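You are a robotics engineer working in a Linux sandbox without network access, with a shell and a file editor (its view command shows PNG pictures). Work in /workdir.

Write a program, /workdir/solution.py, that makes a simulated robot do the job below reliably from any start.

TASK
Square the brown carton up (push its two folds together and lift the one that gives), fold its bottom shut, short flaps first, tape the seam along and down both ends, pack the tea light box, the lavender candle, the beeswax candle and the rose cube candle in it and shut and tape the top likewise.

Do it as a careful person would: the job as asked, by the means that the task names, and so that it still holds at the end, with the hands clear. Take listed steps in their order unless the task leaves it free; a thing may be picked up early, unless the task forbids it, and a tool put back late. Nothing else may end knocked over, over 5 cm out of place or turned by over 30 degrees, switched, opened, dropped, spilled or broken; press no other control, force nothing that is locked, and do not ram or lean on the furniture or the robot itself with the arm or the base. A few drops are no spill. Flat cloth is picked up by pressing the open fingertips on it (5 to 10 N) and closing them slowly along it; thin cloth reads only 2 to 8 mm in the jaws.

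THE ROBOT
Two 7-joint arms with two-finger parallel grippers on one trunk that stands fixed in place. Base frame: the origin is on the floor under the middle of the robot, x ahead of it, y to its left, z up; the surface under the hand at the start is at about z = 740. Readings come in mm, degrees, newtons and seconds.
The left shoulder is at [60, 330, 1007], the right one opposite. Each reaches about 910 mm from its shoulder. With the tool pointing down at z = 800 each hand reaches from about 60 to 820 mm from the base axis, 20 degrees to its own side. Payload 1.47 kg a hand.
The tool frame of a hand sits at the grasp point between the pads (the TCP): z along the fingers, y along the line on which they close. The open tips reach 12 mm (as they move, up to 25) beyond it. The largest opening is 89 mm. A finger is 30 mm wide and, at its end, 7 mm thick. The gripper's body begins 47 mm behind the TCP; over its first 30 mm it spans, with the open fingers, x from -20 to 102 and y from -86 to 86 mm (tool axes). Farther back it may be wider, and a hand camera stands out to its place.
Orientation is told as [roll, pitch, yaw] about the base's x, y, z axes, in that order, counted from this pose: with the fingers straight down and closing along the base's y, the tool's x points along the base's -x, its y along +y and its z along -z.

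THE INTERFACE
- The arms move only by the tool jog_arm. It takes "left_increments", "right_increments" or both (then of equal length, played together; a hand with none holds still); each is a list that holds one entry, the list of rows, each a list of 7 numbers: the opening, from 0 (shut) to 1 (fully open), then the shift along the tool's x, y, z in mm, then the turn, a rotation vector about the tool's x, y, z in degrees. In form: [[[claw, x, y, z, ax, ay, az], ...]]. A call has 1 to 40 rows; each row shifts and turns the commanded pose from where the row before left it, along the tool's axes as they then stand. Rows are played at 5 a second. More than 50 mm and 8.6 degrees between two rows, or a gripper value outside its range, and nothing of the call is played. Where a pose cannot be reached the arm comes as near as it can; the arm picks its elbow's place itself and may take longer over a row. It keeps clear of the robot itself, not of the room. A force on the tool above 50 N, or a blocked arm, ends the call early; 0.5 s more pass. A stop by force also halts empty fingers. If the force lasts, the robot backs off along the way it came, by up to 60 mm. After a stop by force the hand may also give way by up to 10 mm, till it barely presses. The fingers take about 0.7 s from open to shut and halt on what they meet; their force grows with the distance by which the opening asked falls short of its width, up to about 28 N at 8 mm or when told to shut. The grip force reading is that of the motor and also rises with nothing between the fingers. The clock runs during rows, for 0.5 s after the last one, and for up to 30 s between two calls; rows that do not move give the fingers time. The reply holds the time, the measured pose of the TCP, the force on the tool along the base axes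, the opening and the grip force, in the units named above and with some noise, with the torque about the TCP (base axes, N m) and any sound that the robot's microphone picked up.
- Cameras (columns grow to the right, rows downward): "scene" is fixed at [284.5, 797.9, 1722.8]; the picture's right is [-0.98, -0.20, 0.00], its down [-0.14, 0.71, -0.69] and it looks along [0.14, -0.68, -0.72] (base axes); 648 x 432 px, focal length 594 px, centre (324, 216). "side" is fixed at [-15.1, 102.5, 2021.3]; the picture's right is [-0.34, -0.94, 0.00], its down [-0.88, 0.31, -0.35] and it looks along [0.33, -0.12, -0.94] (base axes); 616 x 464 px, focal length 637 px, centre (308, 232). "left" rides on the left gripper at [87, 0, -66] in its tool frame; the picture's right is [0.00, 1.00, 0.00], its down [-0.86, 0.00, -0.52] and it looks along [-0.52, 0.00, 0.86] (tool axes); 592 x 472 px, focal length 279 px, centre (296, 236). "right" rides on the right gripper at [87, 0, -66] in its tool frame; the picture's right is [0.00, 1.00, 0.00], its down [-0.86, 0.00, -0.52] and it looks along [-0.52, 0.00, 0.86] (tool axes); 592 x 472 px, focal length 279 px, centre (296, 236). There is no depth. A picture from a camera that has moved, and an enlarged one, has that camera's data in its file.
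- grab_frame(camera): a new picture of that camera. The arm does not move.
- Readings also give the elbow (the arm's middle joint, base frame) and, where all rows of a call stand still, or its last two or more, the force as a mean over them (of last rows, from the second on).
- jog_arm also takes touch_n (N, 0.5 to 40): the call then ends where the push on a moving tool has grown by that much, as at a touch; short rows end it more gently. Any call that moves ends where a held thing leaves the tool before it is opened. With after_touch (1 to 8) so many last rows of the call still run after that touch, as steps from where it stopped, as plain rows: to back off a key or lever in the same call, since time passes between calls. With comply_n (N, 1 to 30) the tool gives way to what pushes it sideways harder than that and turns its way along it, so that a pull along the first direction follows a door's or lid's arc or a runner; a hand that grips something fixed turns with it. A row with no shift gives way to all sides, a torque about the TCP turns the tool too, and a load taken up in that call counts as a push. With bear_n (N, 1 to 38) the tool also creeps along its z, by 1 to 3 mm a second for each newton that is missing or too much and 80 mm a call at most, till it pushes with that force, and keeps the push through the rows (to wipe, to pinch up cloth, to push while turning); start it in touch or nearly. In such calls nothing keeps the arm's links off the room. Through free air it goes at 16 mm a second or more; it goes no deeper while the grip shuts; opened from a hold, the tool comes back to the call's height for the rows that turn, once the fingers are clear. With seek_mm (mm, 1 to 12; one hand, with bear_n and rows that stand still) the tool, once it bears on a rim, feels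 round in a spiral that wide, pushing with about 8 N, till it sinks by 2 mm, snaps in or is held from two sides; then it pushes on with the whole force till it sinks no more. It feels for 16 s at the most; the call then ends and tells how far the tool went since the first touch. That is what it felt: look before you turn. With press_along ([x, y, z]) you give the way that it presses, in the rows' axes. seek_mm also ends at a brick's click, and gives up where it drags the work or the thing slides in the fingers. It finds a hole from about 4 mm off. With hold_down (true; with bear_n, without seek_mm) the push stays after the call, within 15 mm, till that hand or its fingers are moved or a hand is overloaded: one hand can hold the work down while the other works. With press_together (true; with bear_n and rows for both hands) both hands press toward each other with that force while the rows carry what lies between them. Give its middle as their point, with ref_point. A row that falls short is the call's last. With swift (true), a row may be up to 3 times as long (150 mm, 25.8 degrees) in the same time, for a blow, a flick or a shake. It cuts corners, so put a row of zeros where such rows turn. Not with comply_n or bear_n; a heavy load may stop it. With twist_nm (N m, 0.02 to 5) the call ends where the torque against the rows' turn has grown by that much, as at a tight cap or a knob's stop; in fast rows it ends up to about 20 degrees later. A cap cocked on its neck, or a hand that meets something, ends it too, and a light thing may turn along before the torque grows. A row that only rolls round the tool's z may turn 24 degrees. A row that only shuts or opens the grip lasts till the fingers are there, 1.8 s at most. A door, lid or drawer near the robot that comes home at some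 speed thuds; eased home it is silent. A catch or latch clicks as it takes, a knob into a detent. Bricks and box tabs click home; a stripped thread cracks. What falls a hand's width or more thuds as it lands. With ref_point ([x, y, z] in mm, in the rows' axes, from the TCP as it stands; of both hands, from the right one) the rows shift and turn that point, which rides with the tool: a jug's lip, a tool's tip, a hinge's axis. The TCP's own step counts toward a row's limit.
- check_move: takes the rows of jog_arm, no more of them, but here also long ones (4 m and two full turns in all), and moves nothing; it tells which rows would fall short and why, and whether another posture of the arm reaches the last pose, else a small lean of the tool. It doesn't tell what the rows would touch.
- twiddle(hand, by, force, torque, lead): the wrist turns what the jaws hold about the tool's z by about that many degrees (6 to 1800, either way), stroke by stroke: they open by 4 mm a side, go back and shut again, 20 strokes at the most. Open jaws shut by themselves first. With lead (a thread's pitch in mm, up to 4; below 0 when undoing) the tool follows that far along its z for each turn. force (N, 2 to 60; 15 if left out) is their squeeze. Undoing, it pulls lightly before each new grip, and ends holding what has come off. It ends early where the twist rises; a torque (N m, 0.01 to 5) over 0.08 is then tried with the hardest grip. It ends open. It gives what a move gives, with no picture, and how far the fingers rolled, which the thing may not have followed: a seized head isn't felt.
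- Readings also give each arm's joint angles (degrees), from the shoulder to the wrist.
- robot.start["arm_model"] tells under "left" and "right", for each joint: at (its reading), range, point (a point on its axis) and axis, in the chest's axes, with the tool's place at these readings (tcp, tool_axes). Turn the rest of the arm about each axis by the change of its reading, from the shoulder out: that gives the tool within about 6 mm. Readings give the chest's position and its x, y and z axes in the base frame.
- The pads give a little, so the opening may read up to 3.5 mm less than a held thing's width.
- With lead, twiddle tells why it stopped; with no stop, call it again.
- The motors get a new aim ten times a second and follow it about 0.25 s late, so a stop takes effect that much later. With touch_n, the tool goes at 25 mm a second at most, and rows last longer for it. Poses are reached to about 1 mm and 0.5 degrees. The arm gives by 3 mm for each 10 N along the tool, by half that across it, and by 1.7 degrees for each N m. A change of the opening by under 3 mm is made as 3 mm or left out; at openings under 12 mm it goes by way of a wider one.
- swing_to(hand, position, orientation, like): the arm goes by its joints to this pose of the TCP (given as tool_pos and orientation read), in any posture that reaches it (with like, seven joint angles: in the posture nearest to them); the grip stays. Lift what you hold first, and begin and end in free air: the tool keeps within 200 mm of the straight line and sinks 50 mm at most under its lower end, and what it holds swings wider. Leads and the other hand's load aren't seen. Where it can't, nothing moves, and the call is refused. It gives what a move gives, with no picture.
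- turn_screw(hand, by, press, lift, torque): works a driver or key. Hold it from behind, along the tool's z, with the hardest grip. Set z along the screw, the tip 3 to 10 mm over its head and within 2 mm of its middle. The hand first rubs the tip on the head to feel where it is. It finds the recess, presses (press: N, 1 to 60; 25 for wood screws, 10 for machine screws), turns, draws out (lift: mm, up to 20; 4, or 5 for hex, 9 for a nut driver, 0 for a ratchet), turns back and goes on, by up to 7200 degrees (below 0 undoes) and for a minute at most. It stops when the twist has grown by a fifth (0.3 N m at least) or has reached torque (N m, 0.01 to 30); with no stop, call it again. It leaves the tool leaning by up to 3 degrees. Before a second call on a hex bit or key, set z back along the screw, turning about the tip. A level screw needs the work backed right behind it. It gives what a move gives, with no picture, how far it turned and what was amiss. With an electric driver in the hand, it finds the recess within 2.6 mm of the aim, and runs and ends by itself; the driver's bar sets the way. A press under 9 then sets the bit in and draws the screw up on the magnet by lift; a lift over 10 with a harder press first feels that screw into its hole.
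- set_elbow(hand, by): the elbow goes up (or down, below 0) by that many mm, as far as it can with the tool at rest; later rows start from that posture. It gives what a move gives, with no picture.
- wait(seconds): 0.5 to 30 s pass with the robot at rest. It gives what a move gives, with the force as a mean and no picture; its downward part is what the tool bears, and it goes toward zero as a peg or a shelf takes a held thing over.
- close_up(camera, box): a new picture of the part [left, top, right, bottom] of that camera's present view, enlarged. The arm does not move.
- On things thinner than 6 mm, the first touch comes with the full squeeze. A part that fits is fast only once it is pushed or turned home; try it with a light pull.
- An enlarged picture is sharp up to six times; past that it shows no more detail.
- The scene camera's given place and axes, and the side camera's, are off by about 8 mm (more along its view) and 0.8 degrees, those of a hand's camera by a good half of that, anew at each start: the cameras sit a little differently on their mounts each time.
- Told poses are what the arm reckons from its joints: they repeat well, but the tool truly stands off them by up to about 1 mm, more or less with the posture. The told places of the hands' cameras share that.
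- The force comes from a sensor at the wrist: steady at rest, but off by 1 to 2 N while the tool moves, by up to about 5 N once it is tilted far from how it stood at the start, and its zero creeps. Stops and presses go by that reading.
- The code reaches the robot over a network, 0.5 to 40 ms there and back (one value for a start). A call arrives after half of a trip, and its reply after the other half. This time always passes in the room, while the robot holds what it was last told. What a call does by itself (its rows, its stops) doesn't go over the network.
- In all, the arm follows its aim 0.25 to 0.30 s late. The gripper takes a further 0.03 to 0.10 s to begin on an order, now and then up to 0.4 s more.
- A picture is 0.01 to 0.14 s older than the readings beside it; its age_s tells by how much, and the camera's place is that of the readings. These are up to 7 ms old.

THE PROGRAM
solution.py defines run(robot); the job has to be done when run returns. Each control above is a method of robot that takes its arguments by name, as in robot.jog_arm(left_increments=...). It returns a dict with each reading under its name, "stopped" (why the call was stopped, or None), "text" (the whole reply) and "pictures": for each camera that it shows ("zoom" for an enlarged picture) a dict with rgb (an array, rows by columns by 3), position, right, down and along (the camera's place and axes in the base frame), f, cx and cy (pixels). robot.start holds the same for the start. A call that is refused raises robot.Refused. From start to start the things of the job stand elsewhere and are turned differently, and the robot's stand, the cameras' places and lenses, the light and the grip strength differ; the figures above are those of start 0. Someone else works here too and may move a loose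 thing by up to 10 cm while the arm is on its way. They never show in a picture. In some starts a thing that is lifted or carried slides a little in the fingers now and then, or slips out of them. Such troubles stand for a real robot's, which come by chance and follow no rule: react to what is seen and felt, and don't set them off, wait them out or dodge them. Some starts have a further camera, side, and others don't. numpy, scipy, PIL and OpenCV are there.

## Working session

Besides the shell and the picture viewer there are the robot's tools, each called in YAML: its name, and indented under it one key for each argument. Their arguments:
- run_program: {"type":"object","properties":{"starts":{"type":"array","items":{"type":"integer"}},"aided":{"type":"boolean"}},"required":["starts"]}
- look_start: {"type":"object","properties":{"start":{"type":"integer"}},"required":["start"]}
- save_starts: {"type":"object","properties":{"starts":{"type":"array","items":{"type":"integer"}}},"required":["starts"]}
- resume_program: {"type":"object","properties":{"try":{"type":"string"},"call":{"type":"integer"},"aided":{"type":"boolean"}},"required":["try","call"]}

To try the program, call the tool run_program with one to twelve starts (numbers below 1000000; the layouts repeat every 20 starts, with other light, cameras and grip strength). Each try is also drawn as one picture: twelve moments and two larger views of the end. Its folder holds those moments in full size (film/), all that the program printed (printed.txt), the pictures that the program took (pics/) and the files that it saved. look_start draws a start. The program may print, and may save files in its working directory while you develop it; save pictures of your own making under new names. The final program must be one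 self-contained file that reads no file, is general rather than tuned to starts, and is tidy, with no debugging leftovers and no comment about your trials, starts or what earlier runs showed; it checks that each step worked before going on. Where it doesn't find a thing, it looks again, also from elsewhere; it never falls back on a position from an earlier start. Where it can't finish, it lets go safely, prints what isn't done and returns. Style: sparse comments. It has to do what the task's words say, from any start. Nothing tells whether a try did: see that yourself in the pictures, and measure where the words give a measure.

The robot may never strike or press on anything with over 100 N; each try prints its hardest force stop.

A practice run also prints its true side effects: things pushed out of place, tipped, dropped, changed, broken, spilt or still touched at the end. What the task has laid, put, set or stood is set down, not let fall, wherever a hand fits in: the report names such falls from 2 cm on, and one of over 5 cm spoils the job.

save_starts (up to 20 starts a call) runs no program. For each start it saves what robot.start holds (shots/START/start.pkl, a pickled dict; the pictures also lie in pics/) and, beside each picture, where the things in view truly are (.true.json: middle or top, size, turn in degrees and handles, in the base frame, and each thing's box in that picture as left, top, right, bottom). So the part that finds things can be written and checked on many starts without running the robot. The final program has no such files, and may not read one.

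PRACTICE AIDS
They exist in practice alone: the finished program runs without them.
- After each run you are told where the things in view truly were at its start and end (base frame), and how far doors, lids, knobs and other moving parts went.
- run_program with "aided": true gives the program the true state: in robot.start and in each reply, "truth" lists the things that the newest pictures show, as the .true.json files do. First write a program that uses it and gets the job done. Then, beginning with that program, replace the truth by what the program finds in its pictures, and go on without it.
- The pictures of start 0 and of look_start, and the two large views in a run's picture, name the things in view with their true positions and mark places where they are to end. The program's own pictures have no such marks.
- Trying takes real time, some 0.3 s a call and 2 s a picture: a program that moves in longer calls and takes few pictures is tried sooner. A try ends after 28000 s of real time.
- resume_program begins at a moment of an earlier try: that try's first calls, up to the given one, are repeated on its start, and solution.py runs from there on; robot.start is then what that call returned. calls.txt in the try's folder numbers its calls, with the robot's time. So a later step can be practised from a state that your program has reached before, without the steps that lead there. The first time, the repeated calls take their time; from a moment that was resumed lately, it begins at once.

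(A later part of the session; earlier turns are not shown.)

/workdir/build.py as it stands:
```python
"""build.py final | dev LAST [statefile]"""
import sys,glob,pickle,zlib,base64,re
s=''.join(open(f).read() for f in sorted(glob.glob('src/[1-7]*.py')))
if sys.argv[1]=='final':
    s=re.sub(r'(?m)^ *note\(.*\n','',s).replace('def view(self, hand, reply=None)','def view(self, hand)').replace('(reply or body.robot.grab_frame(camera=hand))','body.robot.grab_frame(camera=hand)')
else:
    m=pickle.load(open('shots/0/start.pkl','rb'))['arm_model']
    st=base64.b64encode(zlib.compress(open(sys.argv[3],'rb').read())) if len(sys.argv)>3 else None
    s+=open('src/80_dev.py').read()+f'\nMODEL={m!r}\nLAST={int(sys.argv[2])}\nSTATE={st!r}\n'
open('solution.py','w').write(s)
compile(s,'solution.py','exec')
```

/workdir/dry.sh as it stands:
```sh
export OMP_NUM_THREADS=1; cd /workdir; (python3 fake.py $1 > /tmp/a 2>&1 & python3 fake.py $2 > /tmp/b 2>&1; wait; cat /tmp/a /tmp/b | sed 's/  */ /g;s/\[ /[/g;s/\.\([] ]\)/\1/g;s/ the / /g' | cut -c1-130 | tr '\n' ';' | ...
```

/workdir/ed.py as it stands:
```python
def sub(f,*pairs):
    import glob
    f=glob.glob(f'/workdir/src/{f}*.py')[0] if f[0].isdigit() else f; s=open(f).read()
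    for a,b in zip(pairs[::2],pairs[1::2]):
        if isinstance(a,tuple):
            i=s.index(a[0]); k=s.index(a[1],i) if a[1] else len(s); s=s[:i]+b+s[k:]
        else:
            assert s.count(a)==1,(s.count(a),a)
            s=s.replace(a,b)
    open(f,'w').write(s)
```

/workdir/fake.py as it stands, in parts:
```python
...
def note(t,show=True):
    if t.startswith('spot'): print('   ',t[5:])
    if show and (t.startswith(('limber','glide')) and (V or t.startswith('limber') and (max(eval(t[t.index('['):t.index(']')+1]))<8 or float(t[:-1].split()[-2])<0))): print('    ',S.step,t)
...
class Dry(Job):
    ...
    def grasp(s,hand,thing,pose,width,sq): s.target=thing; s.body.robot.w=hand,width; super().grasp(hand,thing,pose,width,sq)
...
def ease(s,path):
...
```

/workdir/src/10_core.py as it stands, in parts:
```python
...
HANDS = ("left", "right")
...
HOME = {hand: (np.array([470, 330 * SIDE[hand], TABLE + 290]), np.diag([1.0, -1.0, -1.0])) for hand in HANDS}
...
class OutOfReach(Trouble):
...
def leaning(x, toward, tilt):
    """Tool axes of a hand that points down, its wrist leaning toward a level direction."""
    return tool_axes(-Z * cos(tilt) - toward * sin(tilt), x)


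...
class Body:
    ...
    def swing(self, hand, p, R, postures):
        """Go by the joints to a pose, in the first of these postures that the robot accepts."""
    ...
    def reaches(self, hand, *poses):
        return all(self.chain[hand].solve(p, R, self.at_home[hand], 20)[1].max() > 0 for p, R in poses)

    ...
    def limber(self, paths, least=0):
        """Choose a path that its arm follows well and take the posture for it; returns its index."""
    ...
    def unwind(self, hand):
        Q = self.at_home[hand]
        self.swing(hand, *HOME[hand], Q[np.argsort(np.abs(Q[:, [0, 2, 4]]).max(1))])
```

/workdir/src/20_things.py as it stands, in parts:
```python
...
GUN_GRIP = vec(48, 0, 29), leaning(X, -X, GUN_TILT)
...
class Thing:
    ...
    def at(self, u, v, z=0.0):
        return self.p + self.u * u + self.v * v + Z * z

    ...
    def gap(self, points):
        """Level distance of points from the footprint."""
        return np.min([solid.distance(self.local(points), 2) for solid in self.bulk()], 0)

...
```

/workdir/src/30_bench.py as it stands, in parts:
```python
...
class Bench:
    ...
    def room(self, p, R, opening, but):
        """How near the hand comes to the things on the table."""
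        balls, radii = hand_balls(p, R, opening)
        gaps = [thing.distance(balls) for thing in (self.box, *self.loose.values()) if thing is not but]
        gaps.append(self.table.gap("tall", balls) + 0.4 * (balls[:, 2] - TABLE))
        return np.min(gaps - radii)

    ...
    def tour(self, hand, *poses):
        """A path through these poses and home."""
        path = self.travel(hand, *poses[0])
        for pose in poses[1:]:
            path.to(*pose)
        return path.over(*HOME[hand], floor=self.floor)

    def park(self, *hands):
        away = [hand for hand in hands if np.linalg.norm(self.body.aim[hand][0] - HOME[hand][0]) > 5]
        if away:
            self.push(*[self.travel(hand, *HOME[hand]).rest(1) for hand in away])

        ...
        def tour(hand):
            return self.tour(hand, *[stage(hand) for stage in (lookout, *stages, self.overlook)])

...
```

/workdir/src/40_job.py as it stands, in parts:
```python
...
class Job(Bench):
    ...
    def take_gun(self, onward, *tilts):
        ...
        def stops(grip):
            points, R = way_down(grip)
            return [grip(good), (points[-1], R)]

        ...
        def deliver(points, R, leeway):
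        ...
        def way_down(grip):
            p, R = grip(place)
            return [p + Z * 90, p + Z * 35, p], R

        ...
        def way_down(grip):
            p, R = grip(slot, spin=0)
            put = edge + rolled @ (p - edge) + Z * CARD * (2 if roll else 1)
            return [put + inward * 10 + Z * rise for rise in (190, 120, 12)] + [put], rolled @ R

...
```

```bash
cd /workdir; sh dry.sh "17 14 12 19 0 1 2 3 4 11" "5 6 7 8 9 10 13 15 16 18" | sed 's/\[[-0-9 ]*121 [-0-9 ]*\]//g;s/ cpu [0-9]*//'
```

```text
== 17; gun [293 -302] -> [440 -340] 0 134; lavender [260 151] -> [240 170] 0 78; station [465 -105] box [371 -36] -102.0; tea [573 -32] -> [460 180] 0 120; done 1068s;
== 14; gun [333 -473] -> [370 -500] 0 23; station [465 -175] box [375 -181] -88.0; tea [550 -125] -> [590 80] 0 122; rose [550 -20] -> [400 30] 0 108; 276 turn its bottom up: {'leaf': 9}; done 1065s;
== 12; tea [394 127] -> [480 140] 0 130; station [485 -125] box [443 -116] -72.0; rose [610 -4] -> [390 110] 0 128; done 996s;
== 19; gun [350 -394] -> [410 -390] 0 30; lavender [340 121] -> [340 180] 0 30; beeswax [451 120] -> [480 120] 0 14; station [475 -115] box [359 -97] -95.0; rose [538 -102] -> [390 120] 0 169; done 1090s;
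== 0; gun [339 -368] -> [410 -390] 0 37; lavender [266 120] -> [260 160] 0 21; station [465 -95] box [333 -104] -71.0 [0 0 0] -87.0; rose [551 45] -> [580 160] 0 74; done 1095s;
== 1; gun [332 -481] -> [350 -520] 0 39; station [465 -155] box [370 -243] -72.0 [0 40 0] -72.0; rose [517 -103] -> [630 60] 0 102; beeswax [540 35] -> [520 90] 0 29; done 1110s;
== 2; station [485 -145] box [482 -185] -75.0 [0 40 0] -75.0; done 931s;
== 3; gun [353 -408] -> [400 -430] 0 26; tea [454 71] -> [450 130] 0 45; rose [561 22] -> [360 70] 0 103; station [465 -125] box [407 -184] -125.0 [40 60 0] -117.0; square carton up limber right [6] [-80 -38 62 118 33 83 -28]; done 1085s;
== 4; lavender [429 107] -> [400 120] 0 16; station [485 -125] box [476 -124] -95.0; done 977s;
== 11; gun [430 -483] -> [490 -500] 0 31; tea [550 0] -> [600 10] 0 385; station [485 -135] box [500 -233] -88.0; tea [600 10] -> [490 -410] 0 274; 587 turn it upright: {'thing': -7}; done 1057s;
== 5; tea [487 -12] -> [670 40] 0 356; station [485 -125] box [512 -255] -94.0; 53 begin: {'thing': 2}; beeswax [594 -8] -> [640 -460] 0 244; lavender [374 1] -> [340 50] 0 75; 666 pack tea: {'thing': 2}; done 1030s;
== 6; gun [311 -492] -> [360 -510] 0 28; lavender [270 39] -> [250 80] 0 29; station [465 -155] box [336 -179] -85.0; rose [506 -78] -> [640 90] 0 113; 593 turn it upright: {'thing': -7}; done 1069s;
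== 7; station [485 -125] box [514 -183] -94.0; pack tea limber left [1, 1, -7, -6] ; tea [626 74] -> [530 130] 0 264; pack tea limber right [-2] [1 -13 -0 120 -0 73 0]; pack tea limber left [1, 1, -7, -6] ; tea [626 74] -> [530 130] 0 264; pack tea limber right [-2] [1 -13 -0 120 -0 73 0]; TROUBLE pack tea out of right arm's reach; done 522s;
== 8; rose [458 12] -> [450 70] 0 29; station [475 -145] box [420 -200] -90.0; 139 square carton up: {'left': -50}; tea [599 -99] -> [660 80] 0 213; done 995s;
== 9; tea [446 109] -> [560 120] 0 64; lavender [632 -34] -> [460 130] 0 131; station [465 -155] box [499 -131] -82.0; done 1012s;
== 10; gun [387 -455] -> [380 -470] 0 36; beeswax [553 54] -> [520 120] 0 37; station [465 -125] box [534 -176] -95.0; done 1025s;
== 13; gun [355 -303] -> [420 -340] 0 37; station [465 -95] box [401 -52] -74.0; done 1006s;
== 15; gun [339 -506] -> [360 -520] 0 13; tea [425 33] -> [410 90] 0 73; station [465 -105] box [439 -243] -85.0 [0 40 0] -85.0; rose [598 -143] -> [590 -390] 0 135; beeswax [532 42] -> [600 100] 0 85; lavender [314 24] -> [300 70] 0 24; done 1139s;
== 16; station [505 -95] box [632 -191] -52.0 [-40 0 0] -68.0; tea [499 59] -> [510 140] 0 41; pack beeswax limber right [-6, -50] [1 -13 -0 120 -0 73 0]; beeswax [715 -6] -> [490 120] 0 150; done 1005s;
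== 18; gun [340 -512] -> [370 -550] 0 24; tea [323 -23] -> [290 20] 0 63; station [465 -125] box [330 -267] -75.0; rose [542 -35] -> [560 -370] 0 177; beeswax [447 11] -> [370 60] 0 116; done 1092s;
```

```bash
cd /workdir; export OMP_NUM_THREADS=1; cat > t.py <<'E'
from ed import sub
sub('10',('    def reaches(self','    def ease('),'',
('    def limber(self','    def unwind('),'''    def limber(self, paths, merits=(0,), least=0):
        """Of paths with falling merits, choose one that its arm follows well and take the posture for it; returns its index."""
        score, best = -np.inf, None
        for k, (merit, path) in enumerate(zip(merits, paths)):
            if score >= merit + 18:
                break
            play, postures = self.ease(path)
            if play >= least and merit + min(play, 18) > score:
                score, best = merit + min(play, 18), (k, path.hand, postures)
        if best is None:
            raise OutOfReach("out of the arms' reach")
        k, hand, postures = best
        note(f"limber {hand} [{int(score - merits[k])}] {k} {int(merits[k])} {postures[0].round()}", score - merits[k] < 14)
        self.swing(hand, *HOME[hand], postures)
        return k

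''')
sub('40',('    def take_gun(self','    def put_gun'),'''    def take_gun(self, onward, *tilts):
        gun = self.loose["gun"]
        p, leans = gun.at(*GUN_GRIP[0]), [leaning(X, -X, tilt) for tilt in tilts]
        self.park(*HANDS)
        self.body.unwind("left")
        errands = (self.tour("right", *[(q, gun.axes @ R) for q in (p + Z * 100, p, p + Z * 70, onward)]) for R in leans)
        self.gun_grip = GUN_GRIP[0], leans[self.body.limber(errands, tilts)]
        self.grasp("right", gun, self.gun_hold, 21, 21)

''',
('''        def stops(grip):''','''        def deliver('''),'''        def room(grip):
            points, R = way_down(grip)
            poses = [grip(good)] + [(points[-1], R)] * bool(self.box.gap(points[-1]))
            return min(6, *[self.room(*pose, width + 18, good) for pose in poses])

''',
('''        grips.sort(key=lambda''','''        across = -min('''),'''        grips.sort(key=lambda grip: -grip(good)[1][0, 0])
        merits = {grip: 3 * room(grip) for grip in grips}
        options = sorted(itertools.product(HANDS, grips), key=lambda option: -merits[option[1]])
        self.park(*HANDS)
        hand, grip = options[body.limber(itertools.starmap(errand, options), [merits[grip] for _, grip in options], play)]
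''',
('# Place in the carton','# Marks of the roller'),'''# Place in the carton (along, across) and the hand's roll and tilt there.
SLOTS = {"tea": (-68, 8, 26, 12), "lavender": (0, 30, 0, 20), "beeswax": (-3, -31, 0, 4), "rose": (70, -4, -26, 10)}
''',
('''        along, roll = along * self.ends + (0''','''        slot = good.but'''),'''        if not roll:
            along += np.clip(self.packed[0] * self.ends - SLOTS["tea"][0], -3, 8)
        along, roll = along * self.ends, roll * self.ends
''')
E
python3 t.py; sed -i 's/^    if show and (t.startswith.*/    if show and t.startswith("limber") and (V or eval(t[t.index("["):t.index("]")+1])[0]<8): print("    ",S.step,t[:t.rindex("[")])/' fake.py; sh dry.sh "17 14 12 19 0 1 2 3 4 11" "5 6 7 8 9 10 13 15 16 18" | sed 's/ [a-z]* \[[-0-9 ]*\] -> \[[-0-9 ]*\] [0-9]* [0-9]*;//g;s/ station[^;]*;//'
```

```text
== 17; done 1075s cpu 21;
== 14; 276 turn its bottom up: {'leaf': 9}; done 1071s cpu 18;
== 12; done 996s cpu 17;
== 19; done 1089s cpu 19;
== 0; done 1094s cpu 19;
== 1; done 1114s cpu 19;
== 2; done 933s cpu 17;
== 3; square carton up limber right [6] 0 0 ; done 1094s cpu 19;
== 4; done 973s cpu 16;
== 11; 587 turn it upright: {'thing': -7}; done 1057s cpu 17;
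== 5; 53 begin: {'thing': 2}; 666 pack tea: {'thing': 2}; done 1023s cpu 22;
== 6; 598 turn it upright: {'thing': -7}; done 1073s cpu 18;
== 7; done 982s cpu 19;
== 8; 139 square carton up: {'left': -50}; done 996s cpu 17;
== 9; done 1015s cpu 17;
== 10; done 1025s cpu 17;
== 13; done 1006s cpu 17;
== 15; done 1137s cpu 19;
== 16; done 1004s cpu 18;
== 18; done 1090s cpu 18;
```

```bash
cd /workdir; python3 build.py dev 99
```

```text
(no output)
```

run_program:
  starts: [57,63,67,74,70,75,76,78,68,62,73,71]
  aided: true

```text
start 57: the program ran to its end; ended at 1181 s after 596 calls; force stops 0; side effects: none; picture: runs/057_start57/film.png
truly, at the start (base frame, mm): brown carton middle [385.0, 28.0, 742.0], turned -102.0 degrees; tea light box middle [573.0, -32.0, 758.0], turned 152.0 degrees; brown carton inside top [341.0, 38.0, 808.0], turned -102.0 degrees; lavender candle middle [260.0, 151.0, 760.0], turned 150.0 degrees; beeswax candle middle [258.0, 250.0, 757.0], turned -64.0 degrees; rose cube candle middle [572.0, 156.0, 758.0], turned -141.0 degrees; brown carton back top flap middle [439.0, -116.0, 750.0], turned to 0.0 degrees (shut 90.0, open 0.0); brown carton right top flap middle [429.0, -145.0, 744.0], turned to -0.0 degrees (shut 90.0, open 0.0); brown carton front top flap middle [467.0, 11.0, 742.0], turned to 0.0 degrees (shut 90.0, open 0.0); brown carton back wall middle [357.0, -99.0, 750.0], turned to 178.0 degrees (shut 90.0, open 0.0); brown carton left top flap middle [469.0, 41.0, 748.0], turned to 0.0 degrees (shut 90.0, open 0.0); brown carton right wall middle [351.0, -128.0, 744.0], turned to 2.0 degrees (shut 90.0, open 0.0); brown carton left wall middle [391.0, 58.0, 748.0], turned to 2.0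 degrees (shut 90.0, open 0.0); brown carton back bottom flap middle [275.0, -81.0, 750.0], turned to 0.0 degrees (shut 90.0, open 0.0); brown carton right bottom flap middle [273.0, -111.0, 744.0], turned to -0.0 degrees (shut 90.0, open 0.0); brown carton front bottom flap middle [303.0, 46.0, 742.0], turned to 0.0 degrees (shut 90.0, open 0.0)
truly, at the end (base frame, mm): brown carton middle [529.0, -71.0, 792.0], turned -70.0 degrees; tea light box middle [449.0, -29.0, 765.0], turned -160.0 degrees; brown carton inside top [466.0, -95.0, 748.0], turned -70.0 degrees; lavender candle middle [495.0, -85.0, 763.0], turned 83.0 degrees; beeswax candle middle [437.0, -101.0, 761.0], turned -134.0 degrees; rose cube candle middle [484.0, -156.0, 765.0], turned -159.0 degrees; brown carton right top flap middle [488.0, -156.0, 839.0], turned to 91.1 degrees (shut 90.0, open 0.0); red tape gun middle [389.0, -297.0, 769.0], turned -7.0 degrees; brown carton right wall middle [500.0, -187.0, 792.0], turned to 88.9 degrees (shut 90.0, open 0.0); brown carton back top flap middle [435.0, -109.0, 843.0], turned to 90.4 degrees (shut 90.0, open 0.0); brown carton front top flap middle [497.0, -83.0, 843.0], turned to 90.4 degrees (shut 90.0, open 0.0); brown wax sponge middle [468.0, -461.0, 747.0], turned 0.0 degrees; brown carton back wall middle [404.0, -120.0, 792.0], turned to 91.1 degrees (shut 90.0, open 0.0); yellow wax sponge middle [310.0, -461.0, 747.0], turned 0.0 degrees; brown carton left top flap middle [445.0, -36.0, 838.0], turned to 91.4 degrees (shut 90.0, open 0.0); brown carton back bottom flap middle [435.0, -109.0, 742.0], turned to 90.0 degrees (shut 90.0, open 0.0)
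truly, parts that move: brown carton back top flap turns from 90 (shut) to 0 (open) degrees: 0 at the start, -133.3 to 90.5 on the way, 90.4 at the end; brown carton right top flap turns from 90 (shut) to 0 (open) degrees: -0 at the start, -1.2 to 146.5 on the way, 91.1 at the end; brown carton front top flap turns from 90 (shut) to 0 (open) degrees: 0 at the start, -124.2 to 90.5 on the way, 90.4 at the end; brown carton back wall turns from 90 (shut) to 0 (open) degrees: 178 at the start, 45.9 to 178 on the way, 91.1 at the end; brown carton left top flap turns from 90 (shut) to 0 (open) degrees: 0 at the start, 0 to 146.7 on the way, 91.4 at the end; brown carton right wall turns from 90 (shut) to 0 (open) degrees: 2 at the start, 2 to 134.1 on the way, 88.9 at the end; brown carton left wall turns from 90 (shut) to 0 (open) degrees: 2 at the start, 2 to 134.1 on the way, 88.9 at the end; brown carton back bottom flap turns from 90 (shut) to 0 (open) degrees: 0 at the start, 0 to 90.4 on the way, 90 at the end

start 63: the program ran to its end; ended at 1322 s after 696 calls; force stops 0; side effects: none; picture: runs/057_start63/film.png
truly, at the start (base frame, mm): brown carton middle [444.0, -131.0, 742.0], turned -125.0 degrees; tea light box middle [454.0, 71.0, 758.0], turned -90.0 degrees; brown carton inside top [408.0, -105.0, 808.0], turned -125.0 degrees; lavender candle middle [244.0, 84.0, 760.0], turned -95.0 degrees; beeswax candle middle [578.0, 112.0, 757.0], turned 141.0 degrees; rose cube candle middle [561.0, 22.0, 758.0], turned 129.0 degrees; brown carton back wall middle [368.0, -237.0, 750.0], turned to 178.0 degrees (shut 90.0, open 0.0); brown carton back top flap middle [437.0, -286.0, 750.0], turned to 0.0 degrees (shut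 90.0, open 0.0); brown carton left bottom flap middle [396.0, -60.0, 748.0], turned to 0.0 degrees (shut 90.0, open 0.0); brown carton right wall middle [351.0, -262.0, 744.0], turned to 2.0 degrees (shut 90.0, open 0.0); brown carton back bottom flap middle [300.0, -188.0, 750.0], turned to 0.0 degrees (shut 90.0, open 0.0); brown carton right bottom flap middle [286.0, -215.0, 744.0], turned to -0.0 degrees (shut 90.0, open 0.0); red tape gun middle [447.0, -393.0, 769.0], turned -1.0 degrees; brown carton front bottom flap middle [376.0, -83.0, 742.0], turned to 0.0 degrees (shut 90.0, open 0.0); brown carton front top flap middle [512.0, -180.0, 742.0], turned to 0.0 degrees (shut 90.0, open 0.0); brown carton left wall middle [461.0, -107.0, 748.0], turned to 2.0 degrees (shut 90.0, open 0.0)
truly, at the end (base frame, mm): brown carton middle [534.0, -112.0, 792.0], turned -72.0 degrees; tea light box middle [501.0, -194.0, 765.0], turned 20.0 degrees; brown carton inside top [471.0, -133.0, 748.0], turned -72.0 degrees; lavender candle middle [501.0, -125.0, 763.0], turned -106.0 degrees; beeswax candle middle [442.0, -147.0, 761.0], turned 158.0 degrees; rose cube candle middle [449.0, -76.0, 765.0], turned 108.0 degrees; brown carton right top flap middle [490.0, -195.0, 839.0], turned to 90.4 degrees (shut 90.0, open 0.0); brown carton right wall middle [501.0, -226.0, 792.0], turned to 88.8 degrees (shut 90.0, open 0.0); brown carton back top flap middle [440.0, -146.0, 843.0], turned to 90.4 degrees (shut 90.0, open 0.0); red tape gun middle [446.0, -391.0, 769.0], turned -1.0 degrees; brown carton front top flap middle [503.0, -123.0, 843.0], turned to 90.4 degrees (shut 90.0, open 0.0); brown carton back wall middle [408.0, -156.0, 792.0], turned to 91.2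 degrees (shut 90.0, open 0.0); brown carton left top flap middle [452.0, -73.0, 839.0], turned to 90.5 degrees (shut 90.0, open 0.0); brown carton back bottom flap middle [440.0, -146.0, 742.0], turned to 90.0 degrees (shut 90.0, open 0.0); brown carton front bottom flap middle [503.0, -123.0, 742.0], turned to 90.0 degrees (shut 90.0, open 0.0); brown wax sponge middle [468.0, -561.0, 747.0], turned 0.0 degrees
truly, parts that move: brown carton back wall turns from 90 (shut) to 0 (open) degrees: 178 at the start, 47.1 to 178 on the way, 91.2 at the end; brown carton back top flap turns from 90 (shut) to 0 (open) degrees: 0 at the start, -133 to 90.4 on the way, 90.4 at the end; brown carton left bottom flap turns from 90 (shut) to 0 (open) degrees: 0 at the start, 0 to 150.7 on the way, 89.7 at the end; brown carton right wall turns from 90 (shut) to 0 (open) degrees: 2 at the start, 2 to 132.9 on the way, 88.8 at the end; brown carton back bottom flap turns from 90 (shut) to 0 (open) degrees: 0 at the start, 0 to 90.4 on the way, 90 at the end; brown carton right bottom flap turns from 90 (shut) to 0 (open) degrees: -0 at the start, -0 to 150.1 on the way, 89.7 at the end; brown carton front bottom flap turns from 90 (shut) to 0 (open) degrees: 0 at the start, 0 to 90.5 on the way, 90 at the end; brown carton front top flap turns from 90 (shut) to 0 (open) degrees: 0 at the start, -123.8 to 90.4 on the way, 90.4 at the end

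start 67: the program ran to its end; ended at 1133 s after 579 calls; force stops 0; side effects: none; picture: runs/057_start67/film.png
truly, at the start (base frame, mm): brown carton middle [519.0, -118.0, 742.0], turned -95.0 degrees; tea light box middle [626.0, 74.0, 758.0], turned 121.0 degrees; brown carton inside top [475.0, -115.0, 808.0], turned -95.0 degrees; lavender candle middle [454.0, 106.0, 760.0], turned -95.0 degrees; beeswax candle middle [763.0, 72.0, 757.0], turned -5.0 degrees; rose cube candle middle [744.0, -42.0, 758.0], turned -69.0 degrees; brown carton back top flap middle [593.0, -254.0, 750.0], turned to 0.0 degrees (shut 90.0, open 0.0); brown carton back wall middle [509.0, -248.0, 750.0], turned to 178.0 degrees (shut 90.0, open 0.0); red tape gun middle [587.0, -441.0, 769.0], turned 2.0 degrees; brown carton back bottom flap middle [426.0, -241.0, 750.0], turned to 0.0 degrees (shut 90.0, open 0.0); brown carton front top flap middle [603.0, -125.0, 742.0], turned to 0.0 degrees (shut 90.0, open 0.0); brown carton left top flap middle [601.0, -95.0, 748.0], turned to 0.0 degrees (shut 90.0, open 0.0); brown carton left wall middle [522.0, -88.0, 748.0], turned to 2.0 degrees (shut 90.0, open 0.0); brown carton front bottom flap middle [436.0, -112.0, 742.0], turned to 0.0 degrees (shut 90.0, open 0.0); brown carton left bottom flap middle [442.0, -82.0, 748.0], turned to 0.0 degrees (shut 90.0, open 0.0); brown wax sponge middle [618.0, -561.0, 747.0], turned 0.0 degrees
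truly, at the end (base frame, mm): brown carton middle [547.0, -104.0, 792.0], turned -70.0 degrees; tea light box middle [469.0, -58.0, 765.0], turned 21.0 degrees; brown carton inside top [485.0, -126.0, 748.0], turned -70.0 degrees; lavender candle middle [512.0, -116.0, 763.0], turned -76.0 degrees; beeswax candle middle [454.0, -132.0, 761.0], turned 14.0 degrees; rose cube candle middle [502.0, -186.0, 765.0], turned -70.0 degrees; brown carton right top flap middle [506.0, -187.0, 839.0], turned to 90.7 degrees (shut 90.0, open 0.0); brown carton right wall middle [517.0, -218.0, 792.0], turned to 89.3 degrees (shut 90.0, open 0.0); brown carton back top flap middle [453.0, -139.0, 843.0], turned to 90.4 degrees (shut 90.0, open 0.0); brown carton front top flap middle [516.0, -115.0, 843.0], turned to 90.4 degrees (shut 90.0, open 0.0); brown carton back wall middle [422.0, -150.0, 792.0], turned to 90.7 degrees (shut 90.0, open 0.0); red tape gun middle [587.0, -442.0, 769.0], turned 1.0 degrees; brown carton left top flap middle [463.0, -67.0, 839.0], turned to 90.8 degrees (shut 90.0, open 0.0); brown carton back bottom flap middle [453.0, -139.0, 742.0], turned to 90.0 degrees (shut 90.0, open 0.0); brown carton front bottom flap middle [516.0, -115.0, 742.0], turned to 90.0 degrees (shut 90.0, open 0.0); yellow wax sponge middle [460.0, -561.0, 747.0], turned 0.0 degrees
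truly, parts that move: brown carton back top flap turns from 90 (shut) to 0 (open) degrees: 0 at the start, -132.4 to 90.5 on the way, 90.4 at the end; brown carton back wall turns from 90 (shut) to 0 (open) degrees: 178 at the start, 47.4 to 178 on the way, 90.7 at the end; brown carton back bottom flap turns from 90 (shut) to 0 (open) degrees: 0 at the start, 0 to 90.5 on the way, 90 at the end; brown carton front top flap turns from 90 (shut) to 0 (open) degrees: 0 at the start, -122 to 90.5 on the way, 90.4 at the end; brown carton left top flap turns from 90 (shut) to 0 (open) degrees: 0 at the start, 0 to 146.7 on the way, 90.8 at the end; brown carton left wall turns from 90 (shut) to 0 (open) degrees: 2 at the start, 2 to 132.6 on the way, 89.3 at the end; brown carton front bottom flap turns from 90 (shut) to 0 (open) degrees: 0 at the start, 0 to 90.5 on the way, 90 at the end; brown carton left bottom flap turns from 90 (shut) to 0 (open) degrees: 0 at the start, 0 to 149.5 on the way, 89.7 at the end

start 74: the program ran to its end; ended at 1150 s after 595 calls; force stops 0; side effects: none; picture: runs/057_start74/film.png
truly, at the start (base frame, mm): brown carton middle [373.0, -116.0, 742.0], turned -88.0 degrees; tea light box middle [550.0, -125.0, 758.0], turned 152.0 degrees; brown carton inside top [328.0, -117.0, 808.0], turned -88.0 degrees; lavender candle middle [325.0, 79.0, 760.0], turned 134.0 degrees; beeswax candle middle [483.0, 58.0, 757.0], turned -147.0 degrees; rose cube candle middle [550.0, -20.0, 758.0], turned 177.0 degrees; brown carton left top flap middle [451.0, -82.0, 748.0], turned to 0.0 degrees (shut 90.0, open 0.0); brown carton left wall middle [371.0, -86.0, 748.0], turned to 2.0 degrees (shut 90.0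, open 0.0); brown carton back wall middle [378.0, -245.0, 750.0], turned to 178.0 degrees (shut 90.0, open 0.0); brown carton front top flap middle [456.0, -112.0, 742.0], turned to 0.0 degrees (shut 90.0, open 0.0); brown carton back top flap middle [462.0, -242.0, 750.0], turned to 0.0 degrees (shut 90.0, open 0.0); brown carton back bottom flap middle [294.0, -249.0, 750.0], turned to 0.0 degrees (shut 90.0, open 0.0); brown carton left bottom flap middle [292.0, -89.0, 748.0], turned to 0.0 degrees (shut 90.0, open 0.0); red tape gun middle [426.0, -456.0, 769.0], turned 0.0 degrees; brown carton front bottom flap middle [289.0, -119.0, 742.0], turned to 0.0 degrees (shut 90.0, open 0.0); carton leaflet middle [742.0, -231.0, 873.0], turned -81.0 degrees
truly, at the end (base frame, mm): brown carton middle [529.0, -153.0, 792.0], turned -70.0 degrees; tea light box middle [499.0, -240.0, 765.0], turned -161.0 degrees; brown carton inside top [467.0, -176.0, 748.0], turned -70.0 degrees; lavender candle middle [495.0, -169.0, 763.0], turned 153.0 degrees; beeswax candle middle [442.0, -192.0, 761.0], turned -133.0 degrees; rose cube candle middle [441.0, -120.0, 765.0], turned -159.0 degrees; brown carton right top flap middle [488.0, -236.0, 839.0], turned to 90.9 degrees (shut 90.0, open 0.0); brown carton back top flap middle [435.0, -188.0, 843.0], turned to 90.4 degrees (shut 90.0, open 0.0); brown carton right wall middle [499.0, -267.0, 792.0], turned to 89.8 degrees (shut 90.0, open 0.0); brown carton front top flap middle [498.0, -165.0, 843.0], turned to 90.4 degrees (shut 90.0, open 0.0); brown carton back wall middle [404.0, -199.0, 792.0], turned to 90.2 degrees (shut 90.0, open 0.0); brown carton left top flap middle [445.0, -117.0, 839.0], turned to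 90.9 degrees (shut 90.0, open 0.0); red tape gun middle [427.0, -454.0, 769.0], turned -1.0 degrees; brown carton back bottom flap middle [435.0, -188.0, 742.0], turned to 90.0 degrees (shut 90.0, open 0.0); brown carton front bottom flap middle [498.0, -165.0, 742.0], turned to 90.0 degrees (shut 90.0, open 0.0); brown carton left wall middle [433.0, -85.0, 792.0], turned to 89.8 degrees (shut 90.0, open 0.0)
truly, parts that move: brown carton left top flap turns from 90 (shut) to 0 (open) degrees: 0 at the start, -1.4 to 146.5 on the way, 90.9 at the end; brown carton left wall turns from 90 (shut) to 0 (open) degrees: 2 at the start, 2 to 134.1 on the way, 89.8 at the end; brown carton back wall turns from 90 (shut) to 0 (open) degrees: 178 at the start, 45.9 to 178 on the way, 90.2 at the end; brown carton front top flap turns from 90 (shut) to 0 (open) degrees: 0 at the start, -124.4 to 90.5 on the way, 90.4 at the end; brown carton back top flap turns from 90 (shut) to 0 (open) degrees: 0 at the start, -132.6 to 90.5 on the way, 90.4 at the end; brown carton back bottom flap turns from 90 (shut) to 0 (open) degrees: 0 at the start, 0 to 90.4 on the way, 90 at the end; brown carton left bottom flap turns from 90 (shut) to 0 (open) degrees: 0 at the start, 0 to 150 on the way, 89.7 at the end; brown carton front bottom flap turns from 90 (shut) to 0 (open) degrees: 0 at the start, 0 to 90.4 on the way, 90 at the end

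start 70: the program ran to its end; ended at 1284 s after 656 calls; force stops 0; side effects: none; picture: runs/057_start70/film.png
truly, at the start (base frame, mm): brown carton middle [540.0, -111.0, 742.0], turned -95.0 degrees; tea light box middle [368.0, 90.0, 758.0], turned -88.0 degrees; brown carton inside top [496.0, -107.0, 808.0], turned -95.0 degrees; lavender candle middle [272.0, 102.0, 760.0], turned -145.0 degrees; beeswax candle middle [553.0, 54.0, 757.0], turned -166.0 degrees; rose cube candle middle [663.0, 43.0, 758.0], turned -107.0 degrees; brown carton back wall middle [529.0, -240.0, 750.0], turned to 178.0 degrees (shut 90.0, open 0.0); brown carton back bottom flap middle [446.0, -233.0, 750.0], turned to 0.0 degrees (shut 90.0, open 0.0); brown carton right wall middle [527.0, -270.0, 744.0], turned to 2.0 degrees (shut 90.0, open 0.0); brown carton right bottom flap middle [447.0, -264.0, 744.0], turned to -0.0 degrees (shut 90.0, open 0.0); brown carton back top flap middle [613.0, -247.0, 750.0], turned to 0.0 degrees (shut 90.0, open 0.0); brown carton right top flap middle [607.0, -277.0, 744.0], turned to -0.0 degrees (shut 90.0, open 0.0); red tape gun middle [480.0, -438.0, 769.0], turned 0.0 degrees; brown carton front bottom flap middle [457.0, -104.0, 742.0], turned to 0.0 degrees (shut 90.0, open 0.0); brown carton left wall middle [543.0, -81.0, 748.0], turned to 2.0 degrees (shut 90.0, open 0.0); brown carton left bottom flap middle [463.0, -74.0, 748.0], turned to 0.0 degrees (shut 90.0, open 0.0)
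truly, at the end (base frame, mm): brown carton middle [528.0, -103.0, 792.0], turned -71.0 degrees; tea light box middle [451.0, -58.0, 765.0], turned 19.0 degrees; brown carton inside top [465.0, -125.0, 748.0], turned -71.0 degrees; lavender candle middle [495.0, -115.0, 763.0], turned -156.0 degrees; beeswax candle middle [436.0, -132.0, 761.0], turned -147.0 degrees; rose cube candle middle [483.0, -185.0, 765.0], turned -70.0 degrees; brown carton right top flap middle [486.0, -187.0, 839.0], turned to 90.7 degrees (shut 90.0, open 0.0); brown carton right wall middle [497.0, -218.0, 792.0], turned to 88.8 degrees (shut 90.0, open 0.0); brown carton back top flap middle [434.0, -138.0, 843.0], turned to 90.4 degrees (shut 90.0, open 0.0); red tape gun middle [482.0, -439.0, 769.0], turned 0.0 degrees; brown carton front top flap middle [497.0, -114.0, 843.0], turned to 90.4 degrees (shut 90.0, open 0.0); brown carton back wall middle [403.0, -149.0, 792.0], turned to 91.2 degrees (shut 90.0, open 0.0); brown carton left top flap middle [445.0, -66.0, 839.0], turned to 90.7 degrees (shut 90.0, open 0.0); brown carton back bottom flap middle [434.0, -138.0, 742.0], turned to 90.0 degrees (shut 90.0, open 0.0); brown carton front bottom flap middle [497.0, -114.0, 742.0], turned to 90.0 degrees (shut 90.0, open 0.0); brown wax sponge middle [518.0, -561.0, 747.0], turned 0.0 degrees
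truly, parts that move: brown carton back wall turns from 90 (shut) to 0 (open) degrees: 178 at the start, 46.1 to 178 on the way, 91.2 at the end; brown carton back bottom flap turns from 90 (shut) to 0 (open) degrees: 0 at the start, 0 to 90.4 on the way, 90 at the end; brown carton right wall turns from 90 (shut) to 0 (open) degrees: 2 at the start, 2 to 133.9 on the way, 88.8 at the end; brown carton right bottom flap turns from 90 (shut) to 0 (open) degrees: -0 at the start, -0 to 148 on the way, 89.6 at the end; brown carton back top flap turns from 90 (shut) to 0 (open) degrees: 0 at the start, -134.1 to 90.5 on the way, 90.4 at the end; brown carton right top flap turns from 90 (shut) to 0 (open) degrees: -0 at the start, -1.1 to 146.5 on the way, 90.7 at the end; brown carton front bottom flap turns from 90 (shut) to 0 (open) degrees: 0 at the start, 0 to 90.4 on the way, 90 at the end; brown carton left wall turns from 90 (shut) to 0 (open) degrees: 2 at the start, 2 to 133.9 on the way, 88.8 at the end

start 75: the program ran to its end; ended at 1242 s after 646 calls; force stops 0; side effects: none; picture: runs/057_start75/film.png
truly, at the start (base frame, mm): brown carton middle [433.0, -178.0, 742.0], turned -85.0 degrees; tea light box middle [425.0, 33.0, 758.0], turned 12.0 degrees; brown carton inside top [388.0, -182.0, 808.0], turned -85.0 degrees; lavender candle middle [314.0, 24.0, 760.0], turned 158.0 degrees; beeswax candle middle [532.0, 42.0, 757.0], turned -71.0 degrees; rose cube candle middle [598.0, -143.0, 758.0], turned -50.0 degrees; red tape gun middle [430.0, -481.0, 769.0], turned 6.0 degrees; brown carton left top flap middle [510.0, -141.0, 748.0], turned to 0.0 degrees (shut 90.0, open 0.0); brown carton left wall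 middle [430.0, -148.0, 748.0], turned to 2.0 degrees (shut 90.0, open 0.0); brown carton back wall middle [444.0, -307.0, 750.0], turned to 178.0 degrees (shut 90.0, open 0.0); brown carton back bottom flap middle [360.0, -315.0, 750.0], turned to 0.0 degrees (shut 90.0, open 0.0); brown carton back top flap middle [527.0, -300.0, 750.0], turned to 0.0 degrees (shut 90.0, open 0.0); brown carton left bottom flap middle [350.0, -155.0, 748.0], turned to 0.0 degrees (shut 90.0, open 0.0); brown carton front top flap middle [516.0, -171.0, 742.0], turned to 0.0 degrees (shut 90.0, open 0.0); brown carton front bottom flap middle [349.0, -185.0, 742.0], turned to 0.0 degrees (shut 90.0, open 0.0); brown wax sponge middle [518.0, -611.0, 747.0], turned 0.0 degrees
truly, at the end (base frame, mm): brown carton middle [528.0, -106.0, 792.0], turned -70.0 degrees; tea light box middle [497.0, -194.0, 765.0], turned 19.0 degrees; brown carton inside top [466.0, -128.0, 748.0], turned -70.0 degrees; lavender candle middle [495.0, -119.0, 763.0], turned 176.0 degrees; beeswax candle middle [440.0, -144.0, 761.0], turned -50.0 degrees; rose cube candle middle [443.0, -71.0, 765.0], turned -70.0 degrees; brown carton right top flap middle [487.0, -188.0, 839.0], turned to 90.4 degrees (shut 90.0, open 0.0); brown carton right wall middle [499.0, -220.0, 792.0], turned to 89.8 degrees (shut 90.0, open 0.0); brown carton back top flap middle [434.0, -140.0, 843.0], turned to 90.4 degrees (shut 90.0, open 0.0); brown carton front top flap middle [497.0, -117.0, 843.0], turned to 90.4 degrees (shut 90.0, open 0.0); red tape gun middle [429.0, -484.0, 769.0], turned 6.0 degrees; brown carton back wall middle [403.0, -152.0, 792.0], turned to 90.2 degrees (shut 90.0, open 0.0); brown carton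 left top flap middle [444.0, -69.0, 839.0], turned to 90.3 degrees (shut 90.0, open 0.0); brown carton back bottom flap middle [434.0, -140.0, 742.0], turned to 90.0 degrees (shut 90.0, open 0.0); brown carton front bottom flap middle [497.0, -117.0, 742.0], turned to 90.0 degrees (shut 90.0, open 0.0); brown carton left wall middle [432.0, -38.0, 792.0], turned to 89.8 degrees (shut 90.0, open 0.0)
truly, parts that move: brown carton left top flap turns from 90 (shut) to 0 (open) degrees: 0 at the start, -1.5 to 146.5 on the way, 90.3 at the end; brown carton left wall turns from 90 (shut) to 0 (open) degrees: 2 at the start, 2 to 133 on the way, 89.8 at the end; brown carton back wall turns from 90 (shut) to 0 (open) degrees: 178 at the start, 47 to 178 on the way, 90.2 at the end; brown carton back bottom flap turns from 90 (shut) to 0 (open) degrees: 0 at the start, 0 to 90.4 on the way, 90 at the end; brown carton back top flap turns from 90 (shut) to 0 (open) degrees: 0 at the start, -132.9 to 90.4 on the way, 90.4 at the end; brown carton left bottom flap turns from 90 (shut) to 0 (open) degrees: 0 at the start, 0 to 149.4 on the way, 89.7 at the end; brown carton front top flap turns from 90 (shut) to 0 (open) degrees: 0 at the start, -121.8 to 90.4 on the way, 90.4 at the end; brown carton front bottom flap turns from 90 (shut) to 0 (open) degrees: 0 at the start, 0 to 90.4 on the way, 90 at the end

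start 76: the program ran to its end; ended at 1314 s after 688 calls; force stops 0; side effects: rose cube candle was let fall 3 cm into its place; picture: runs/057_start76/film.png
truly, at the start (base frame, mm): brown carton middle [592.0, -140.0, 742.0], turned -52.0 degrees; tea light box middle [499.0, 59.0, 758.0], turned 40.0 degrees; brown carton inside top [556.0, -167.0, 808.0], turned -52.0 degrees; lavender candle middle [340.0, 12.0, 760.0], turned 0.0 degrees; beeswax candle middle [715.0, -6.0, 757.0], turned -37.0 degrees; rose cube candle middle [669.0, 80.0, 758.0], turned 126.0 degrees; brown carton left bottom flap middle [510.0, -165.0, 748.0], turned to 0.0 degrees (shut 90.0, open 0.0); brown carton front bottom flap middle [525.0, -191.0, 742.0], turned to 0.0 degrees (shut 90.0, open 0.0); brown carton back bottom flap middle [605.0, -294.0, 750.0], turned to 0.0 degrees (shut 90.0, open 0.0); brown carton left wall middle [573.0, -116.0, 748.0], turned to 2.0 degrees (shut 90.0, open 0.0); brown carton right bottom flap middle [626.0, -316.0, 744.0], turned to -0.0 degrees (shut 90.0, open 0.0); brown carton back wall middle [671.0, -243.0, 750.0], turned to 178.0 degrees (shut 90.0, open 0.0); brown carton right wall middle [689.0, -267.0, 744.0], turned to 2.0 degrees (shut 90.0, open 0.0); brown carton left top flap middle [636.0, -67.0, 748.0], turned to 0.0 degrees (shut 90.0, open 0.0); brown carton front top flap middle [658.0, -89.0, 742.0], turned to 0.0 degrees (shut 90.0, open 0.0); brown carton back top flap middle [737.0, -192.0, 750.0], turned to 0.0 degrees (shut 90.0, open 0.0)
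truly, at the end (base frame, mm): brown carton middle [579.0, -103.0, 792.0], turned -70.0 degrees; tea light box middle [501.0, -66.0, 765.0], turned 20.0 degrees; brown carton inside top [517.0, -126.0, 748.0], turned -70.0 degrees; lavender candle middle [545.0, -118.0, 763.0], turned 27.0 degrees; beeswax candle middle [489.0, -140.0, 761.0], turned -22.0 degrees; rose cube candle middle [532.0, -183.0, 765.0], turned 113.0 degrees; brown carton right top flap middle [539.0, -186.0, 839.0], turned to 91.0 degrees (shut 90.0, open 0.0); brown carton back top flap middle [486.0, -139.0, 843.0], turned to 90.4 degrees (shut 90.0, open 0.0); brown carton right wall middle [550.0, -217.0, 792.0], turned to 89.3 degrees (shut 90.0, open 0.0); brown carton front top flap middle [548.0, -114.0, 843.0], turned to 90.4 degrees (shut 90.0, open 0.0); brown carton back wall middle [454.0, -150.0, 792.0], turned to 90.7 degrees (shut 90.0, open 0.0); brown carton left top flap middle [495.0, -67.0, 839.0], turned to 90.9 degrees (shut 90.0, open 0.0); brown carton back bottom flap middle [486.0, -139.0, 742.0], turned to 90.0 degrees (shut 90.0, open 0.0); brown carton front bottom flap middle [548.0, -114.0, 742.0], turned to 90.0 degrees (shut 90.0, open 0.0); brown carton left wall middle [483.0, -36.0, 792.0], turned to 89.3 degrees (shut 90.0, open 0.0); brown carton left bottom flap middle [495.0, -67.0, 745.0], turned to 89.7 degrees (shut 90.0, open 0.0)
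truly, parts that move: brown carton left bottom flap turns from 90 (shut) to 0 (open) degrees: 0 at the start, 0 to 149.9 on the way, 89.7 at the end; brown carton front bottom flap turns from 90 (shut) to 0 (open) degrees: 0 at the start, 0 to 90.5 on the way, 90 at the end; brown carton back bottom flap turns from 90 (shut) to 0 (open) degrees: 0 at the start, 0 to 90.5 on the way, 90 at the end; brown carton left wall turns from 90 (shut) to 0 (open) degrees: 2 at the start, 2 to 132.5 on the way, 89.3 at the end; brown carton right bottom flap turns from 90 (shut) to 0 (open) degrees: -0 at the start, -0 to 149.7 on the way, 89.7 at the end; brown carton back wall turns from 90 (shut) to 0 (open) degrees: 178 at the start, 47.5 to 178 on the way, 90.7 at the end; brown carton right wall turns from 90 (shut) to 0 (open) degrees: 2 at the start, 2 to 132.5 on the way, 89.3 at the end; brown carton left top flap turns from 90 (shut) to 0 (open) degrees: 0 at the start, 0 to 146.5 on the way, 90.9 at the end

start 78: the program ran to its end; ended at 1188 s after 611 calls; force stops 0; side effects: none; picture: runs/057_start78/film.png
truly, at the start (base frame, mm): brown carton middle [313.0, -204.0, 742.0], turned -75.0 degrees; tea light box middle [323.0, -23.0, 758.0], turned -77.0 degrees; brown carton inside top [270.0, -215.0, 808.0], turned -75.0 degrees; lavender candle middle [212.0, -22.0, 760.0], turned -160.0 degrees; beeswax candle middle [447.0, 11.0, 757.0], turned 116.0 degrees; rose cube candle middle [542.0, -35.0, 758.0], turned 132.0 degrees; red tape gun middle [430.0, -481.0, 769.0], turned 9.0 degrees; brown carton back top flap middle [427.0, -308.0, 750.0], turned to 0.0 degrees (shut 90.0, open 0.0); brown carton back wall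 middle [346.0, -329.0, 750.0], turned to 178.0 degrees (shut 90.0, open 0.0); brown wax sponge middle [468.0, -661.0, 747.0], turned 0.0 degrees; brown carton back bottom flap middle [265.0, -351.0, 750.0], turned to 0.0 degrees (shut 90.0, open 0.0); brown carton left top flap middle [383.0, -154.0, 748.0], turned to 0.0 degrees (shut 90.0, open 0.0); yellow wax sponge middle [310.0, -661.0, 747.0], turned 0.0 degrees; brown carton left wall middle [306.0, -175.0, 748.0], turned to 2.0 degrees (shut 90.0, open 0.0); brown carton front top flap middle [394.0, -182.0, 742.0], turned to 0.0 degrees (shut 90.0, open 0.0); brown carton left bottom flap middle [228.0, -195.0, 748.0], turned to 0.0 degrees (shut 90.0, open 0.0)
truly, at the end (base frame, mm): brown carton middle [528.0, -104.0, 792.0], turned -70.0 degrees; tea light box middle [449.0, -59.0, 765.0], turned 21.0 degrees; brown carton inside top [465.0, -127.0, 748.0], turned -70.0 degrees; lavender candle middle [493.0, -117.0, 763.0], turned -140.0 degrees; beeswax candle middle [435.0, -134.0, 761.0], turned 138.0 degrees; rose cube candle middle [483.0, -187.0, 765.0], turned 109.0 degrees; brown carton right top flap middle [486.0, -188.0, 839.0], turned to 90.6 degrees (shut 90.0, open 0.0); brown carton right wall middle [498.0, -219.0, 792.0], turned to 89.1 degrees (shut 90.0, open 0.0); brown carton back top flap middle [434.0, -140.0, 843.0], turned to 90.4 degrees (shut 90.0, open 0.0); brown carton front top flap middle [496.0, -115.0, 843.0], turned to 90.4 degrees (shut 90.0, open 0.0); red tape gun middle [431.0, -482.0, 769.0], turned 8.0 degrees; brown carton back wall middle [402.0, -151.0, 792.0], turned to 90.9 degrees (shut 90.0, open 0.0); brown carton left top flap middle [444.0, -67.0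, 839.0], turned to 90.7 degrees (shut 90.0, open 0.0); brown carton back bottom flap middle [434.0, -140.0, 742.0], turned to 90.0 degrees (shut 90.0, open 0.0); brown carton front bottom flap middle [496.0, -115.0, 742.0], turned to 90.0 degrees (shut 90.0, open 0.0); carton leaflet middle [756.0, -185.0, 873.0], turned -87.0 degrees
truly, parts that move: brown carton back top flap turns from 90 (shut) to 0 (open) degrees: 0 at the start, -132.1 to 90.4 on the way, 90.4 at the end; brown carton back wall turns from 90 (shut) to 0 (open) degrees: 178 at the start, 47.3 to 178 on the way, 90.9 at the end; brown carton back bottom flap turns from 90 (shut) to 0 (open) degrees: 0 at the start, 0 to 90.4 on the way, 90 at the end; brown carton left top flap turns from 90 (shut) to 0 (open) degrees: 0 at the start, 0 to 146.7 on the way, 90.7 at the end; brown carton left wall turns from 90 (shut) to 0 (open) degrees: 2 at the start, 2 to 132.7 on the way, 89.1 at the end; brown carton front top flap turns from 90 (shut) to 0 (open) degrees: 0 at the start, -122.9 to 90.4 on the way, 90.4 at the end; brown carton left bottom flap turns from 90 (shut) to 0 (open) degrees: 0 at the start, 0 to 149.7 on the way, 89.6 at the end; room door turns from 0 (shut) to 100 (open) degrees: 0 at the start, 0 to 0 on the way, 0 at the end

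start 68: the program ran to its end; ended at 1101 s after 561 calls; force stops 0; side effects: none; picture: runs/057_start68/film.png
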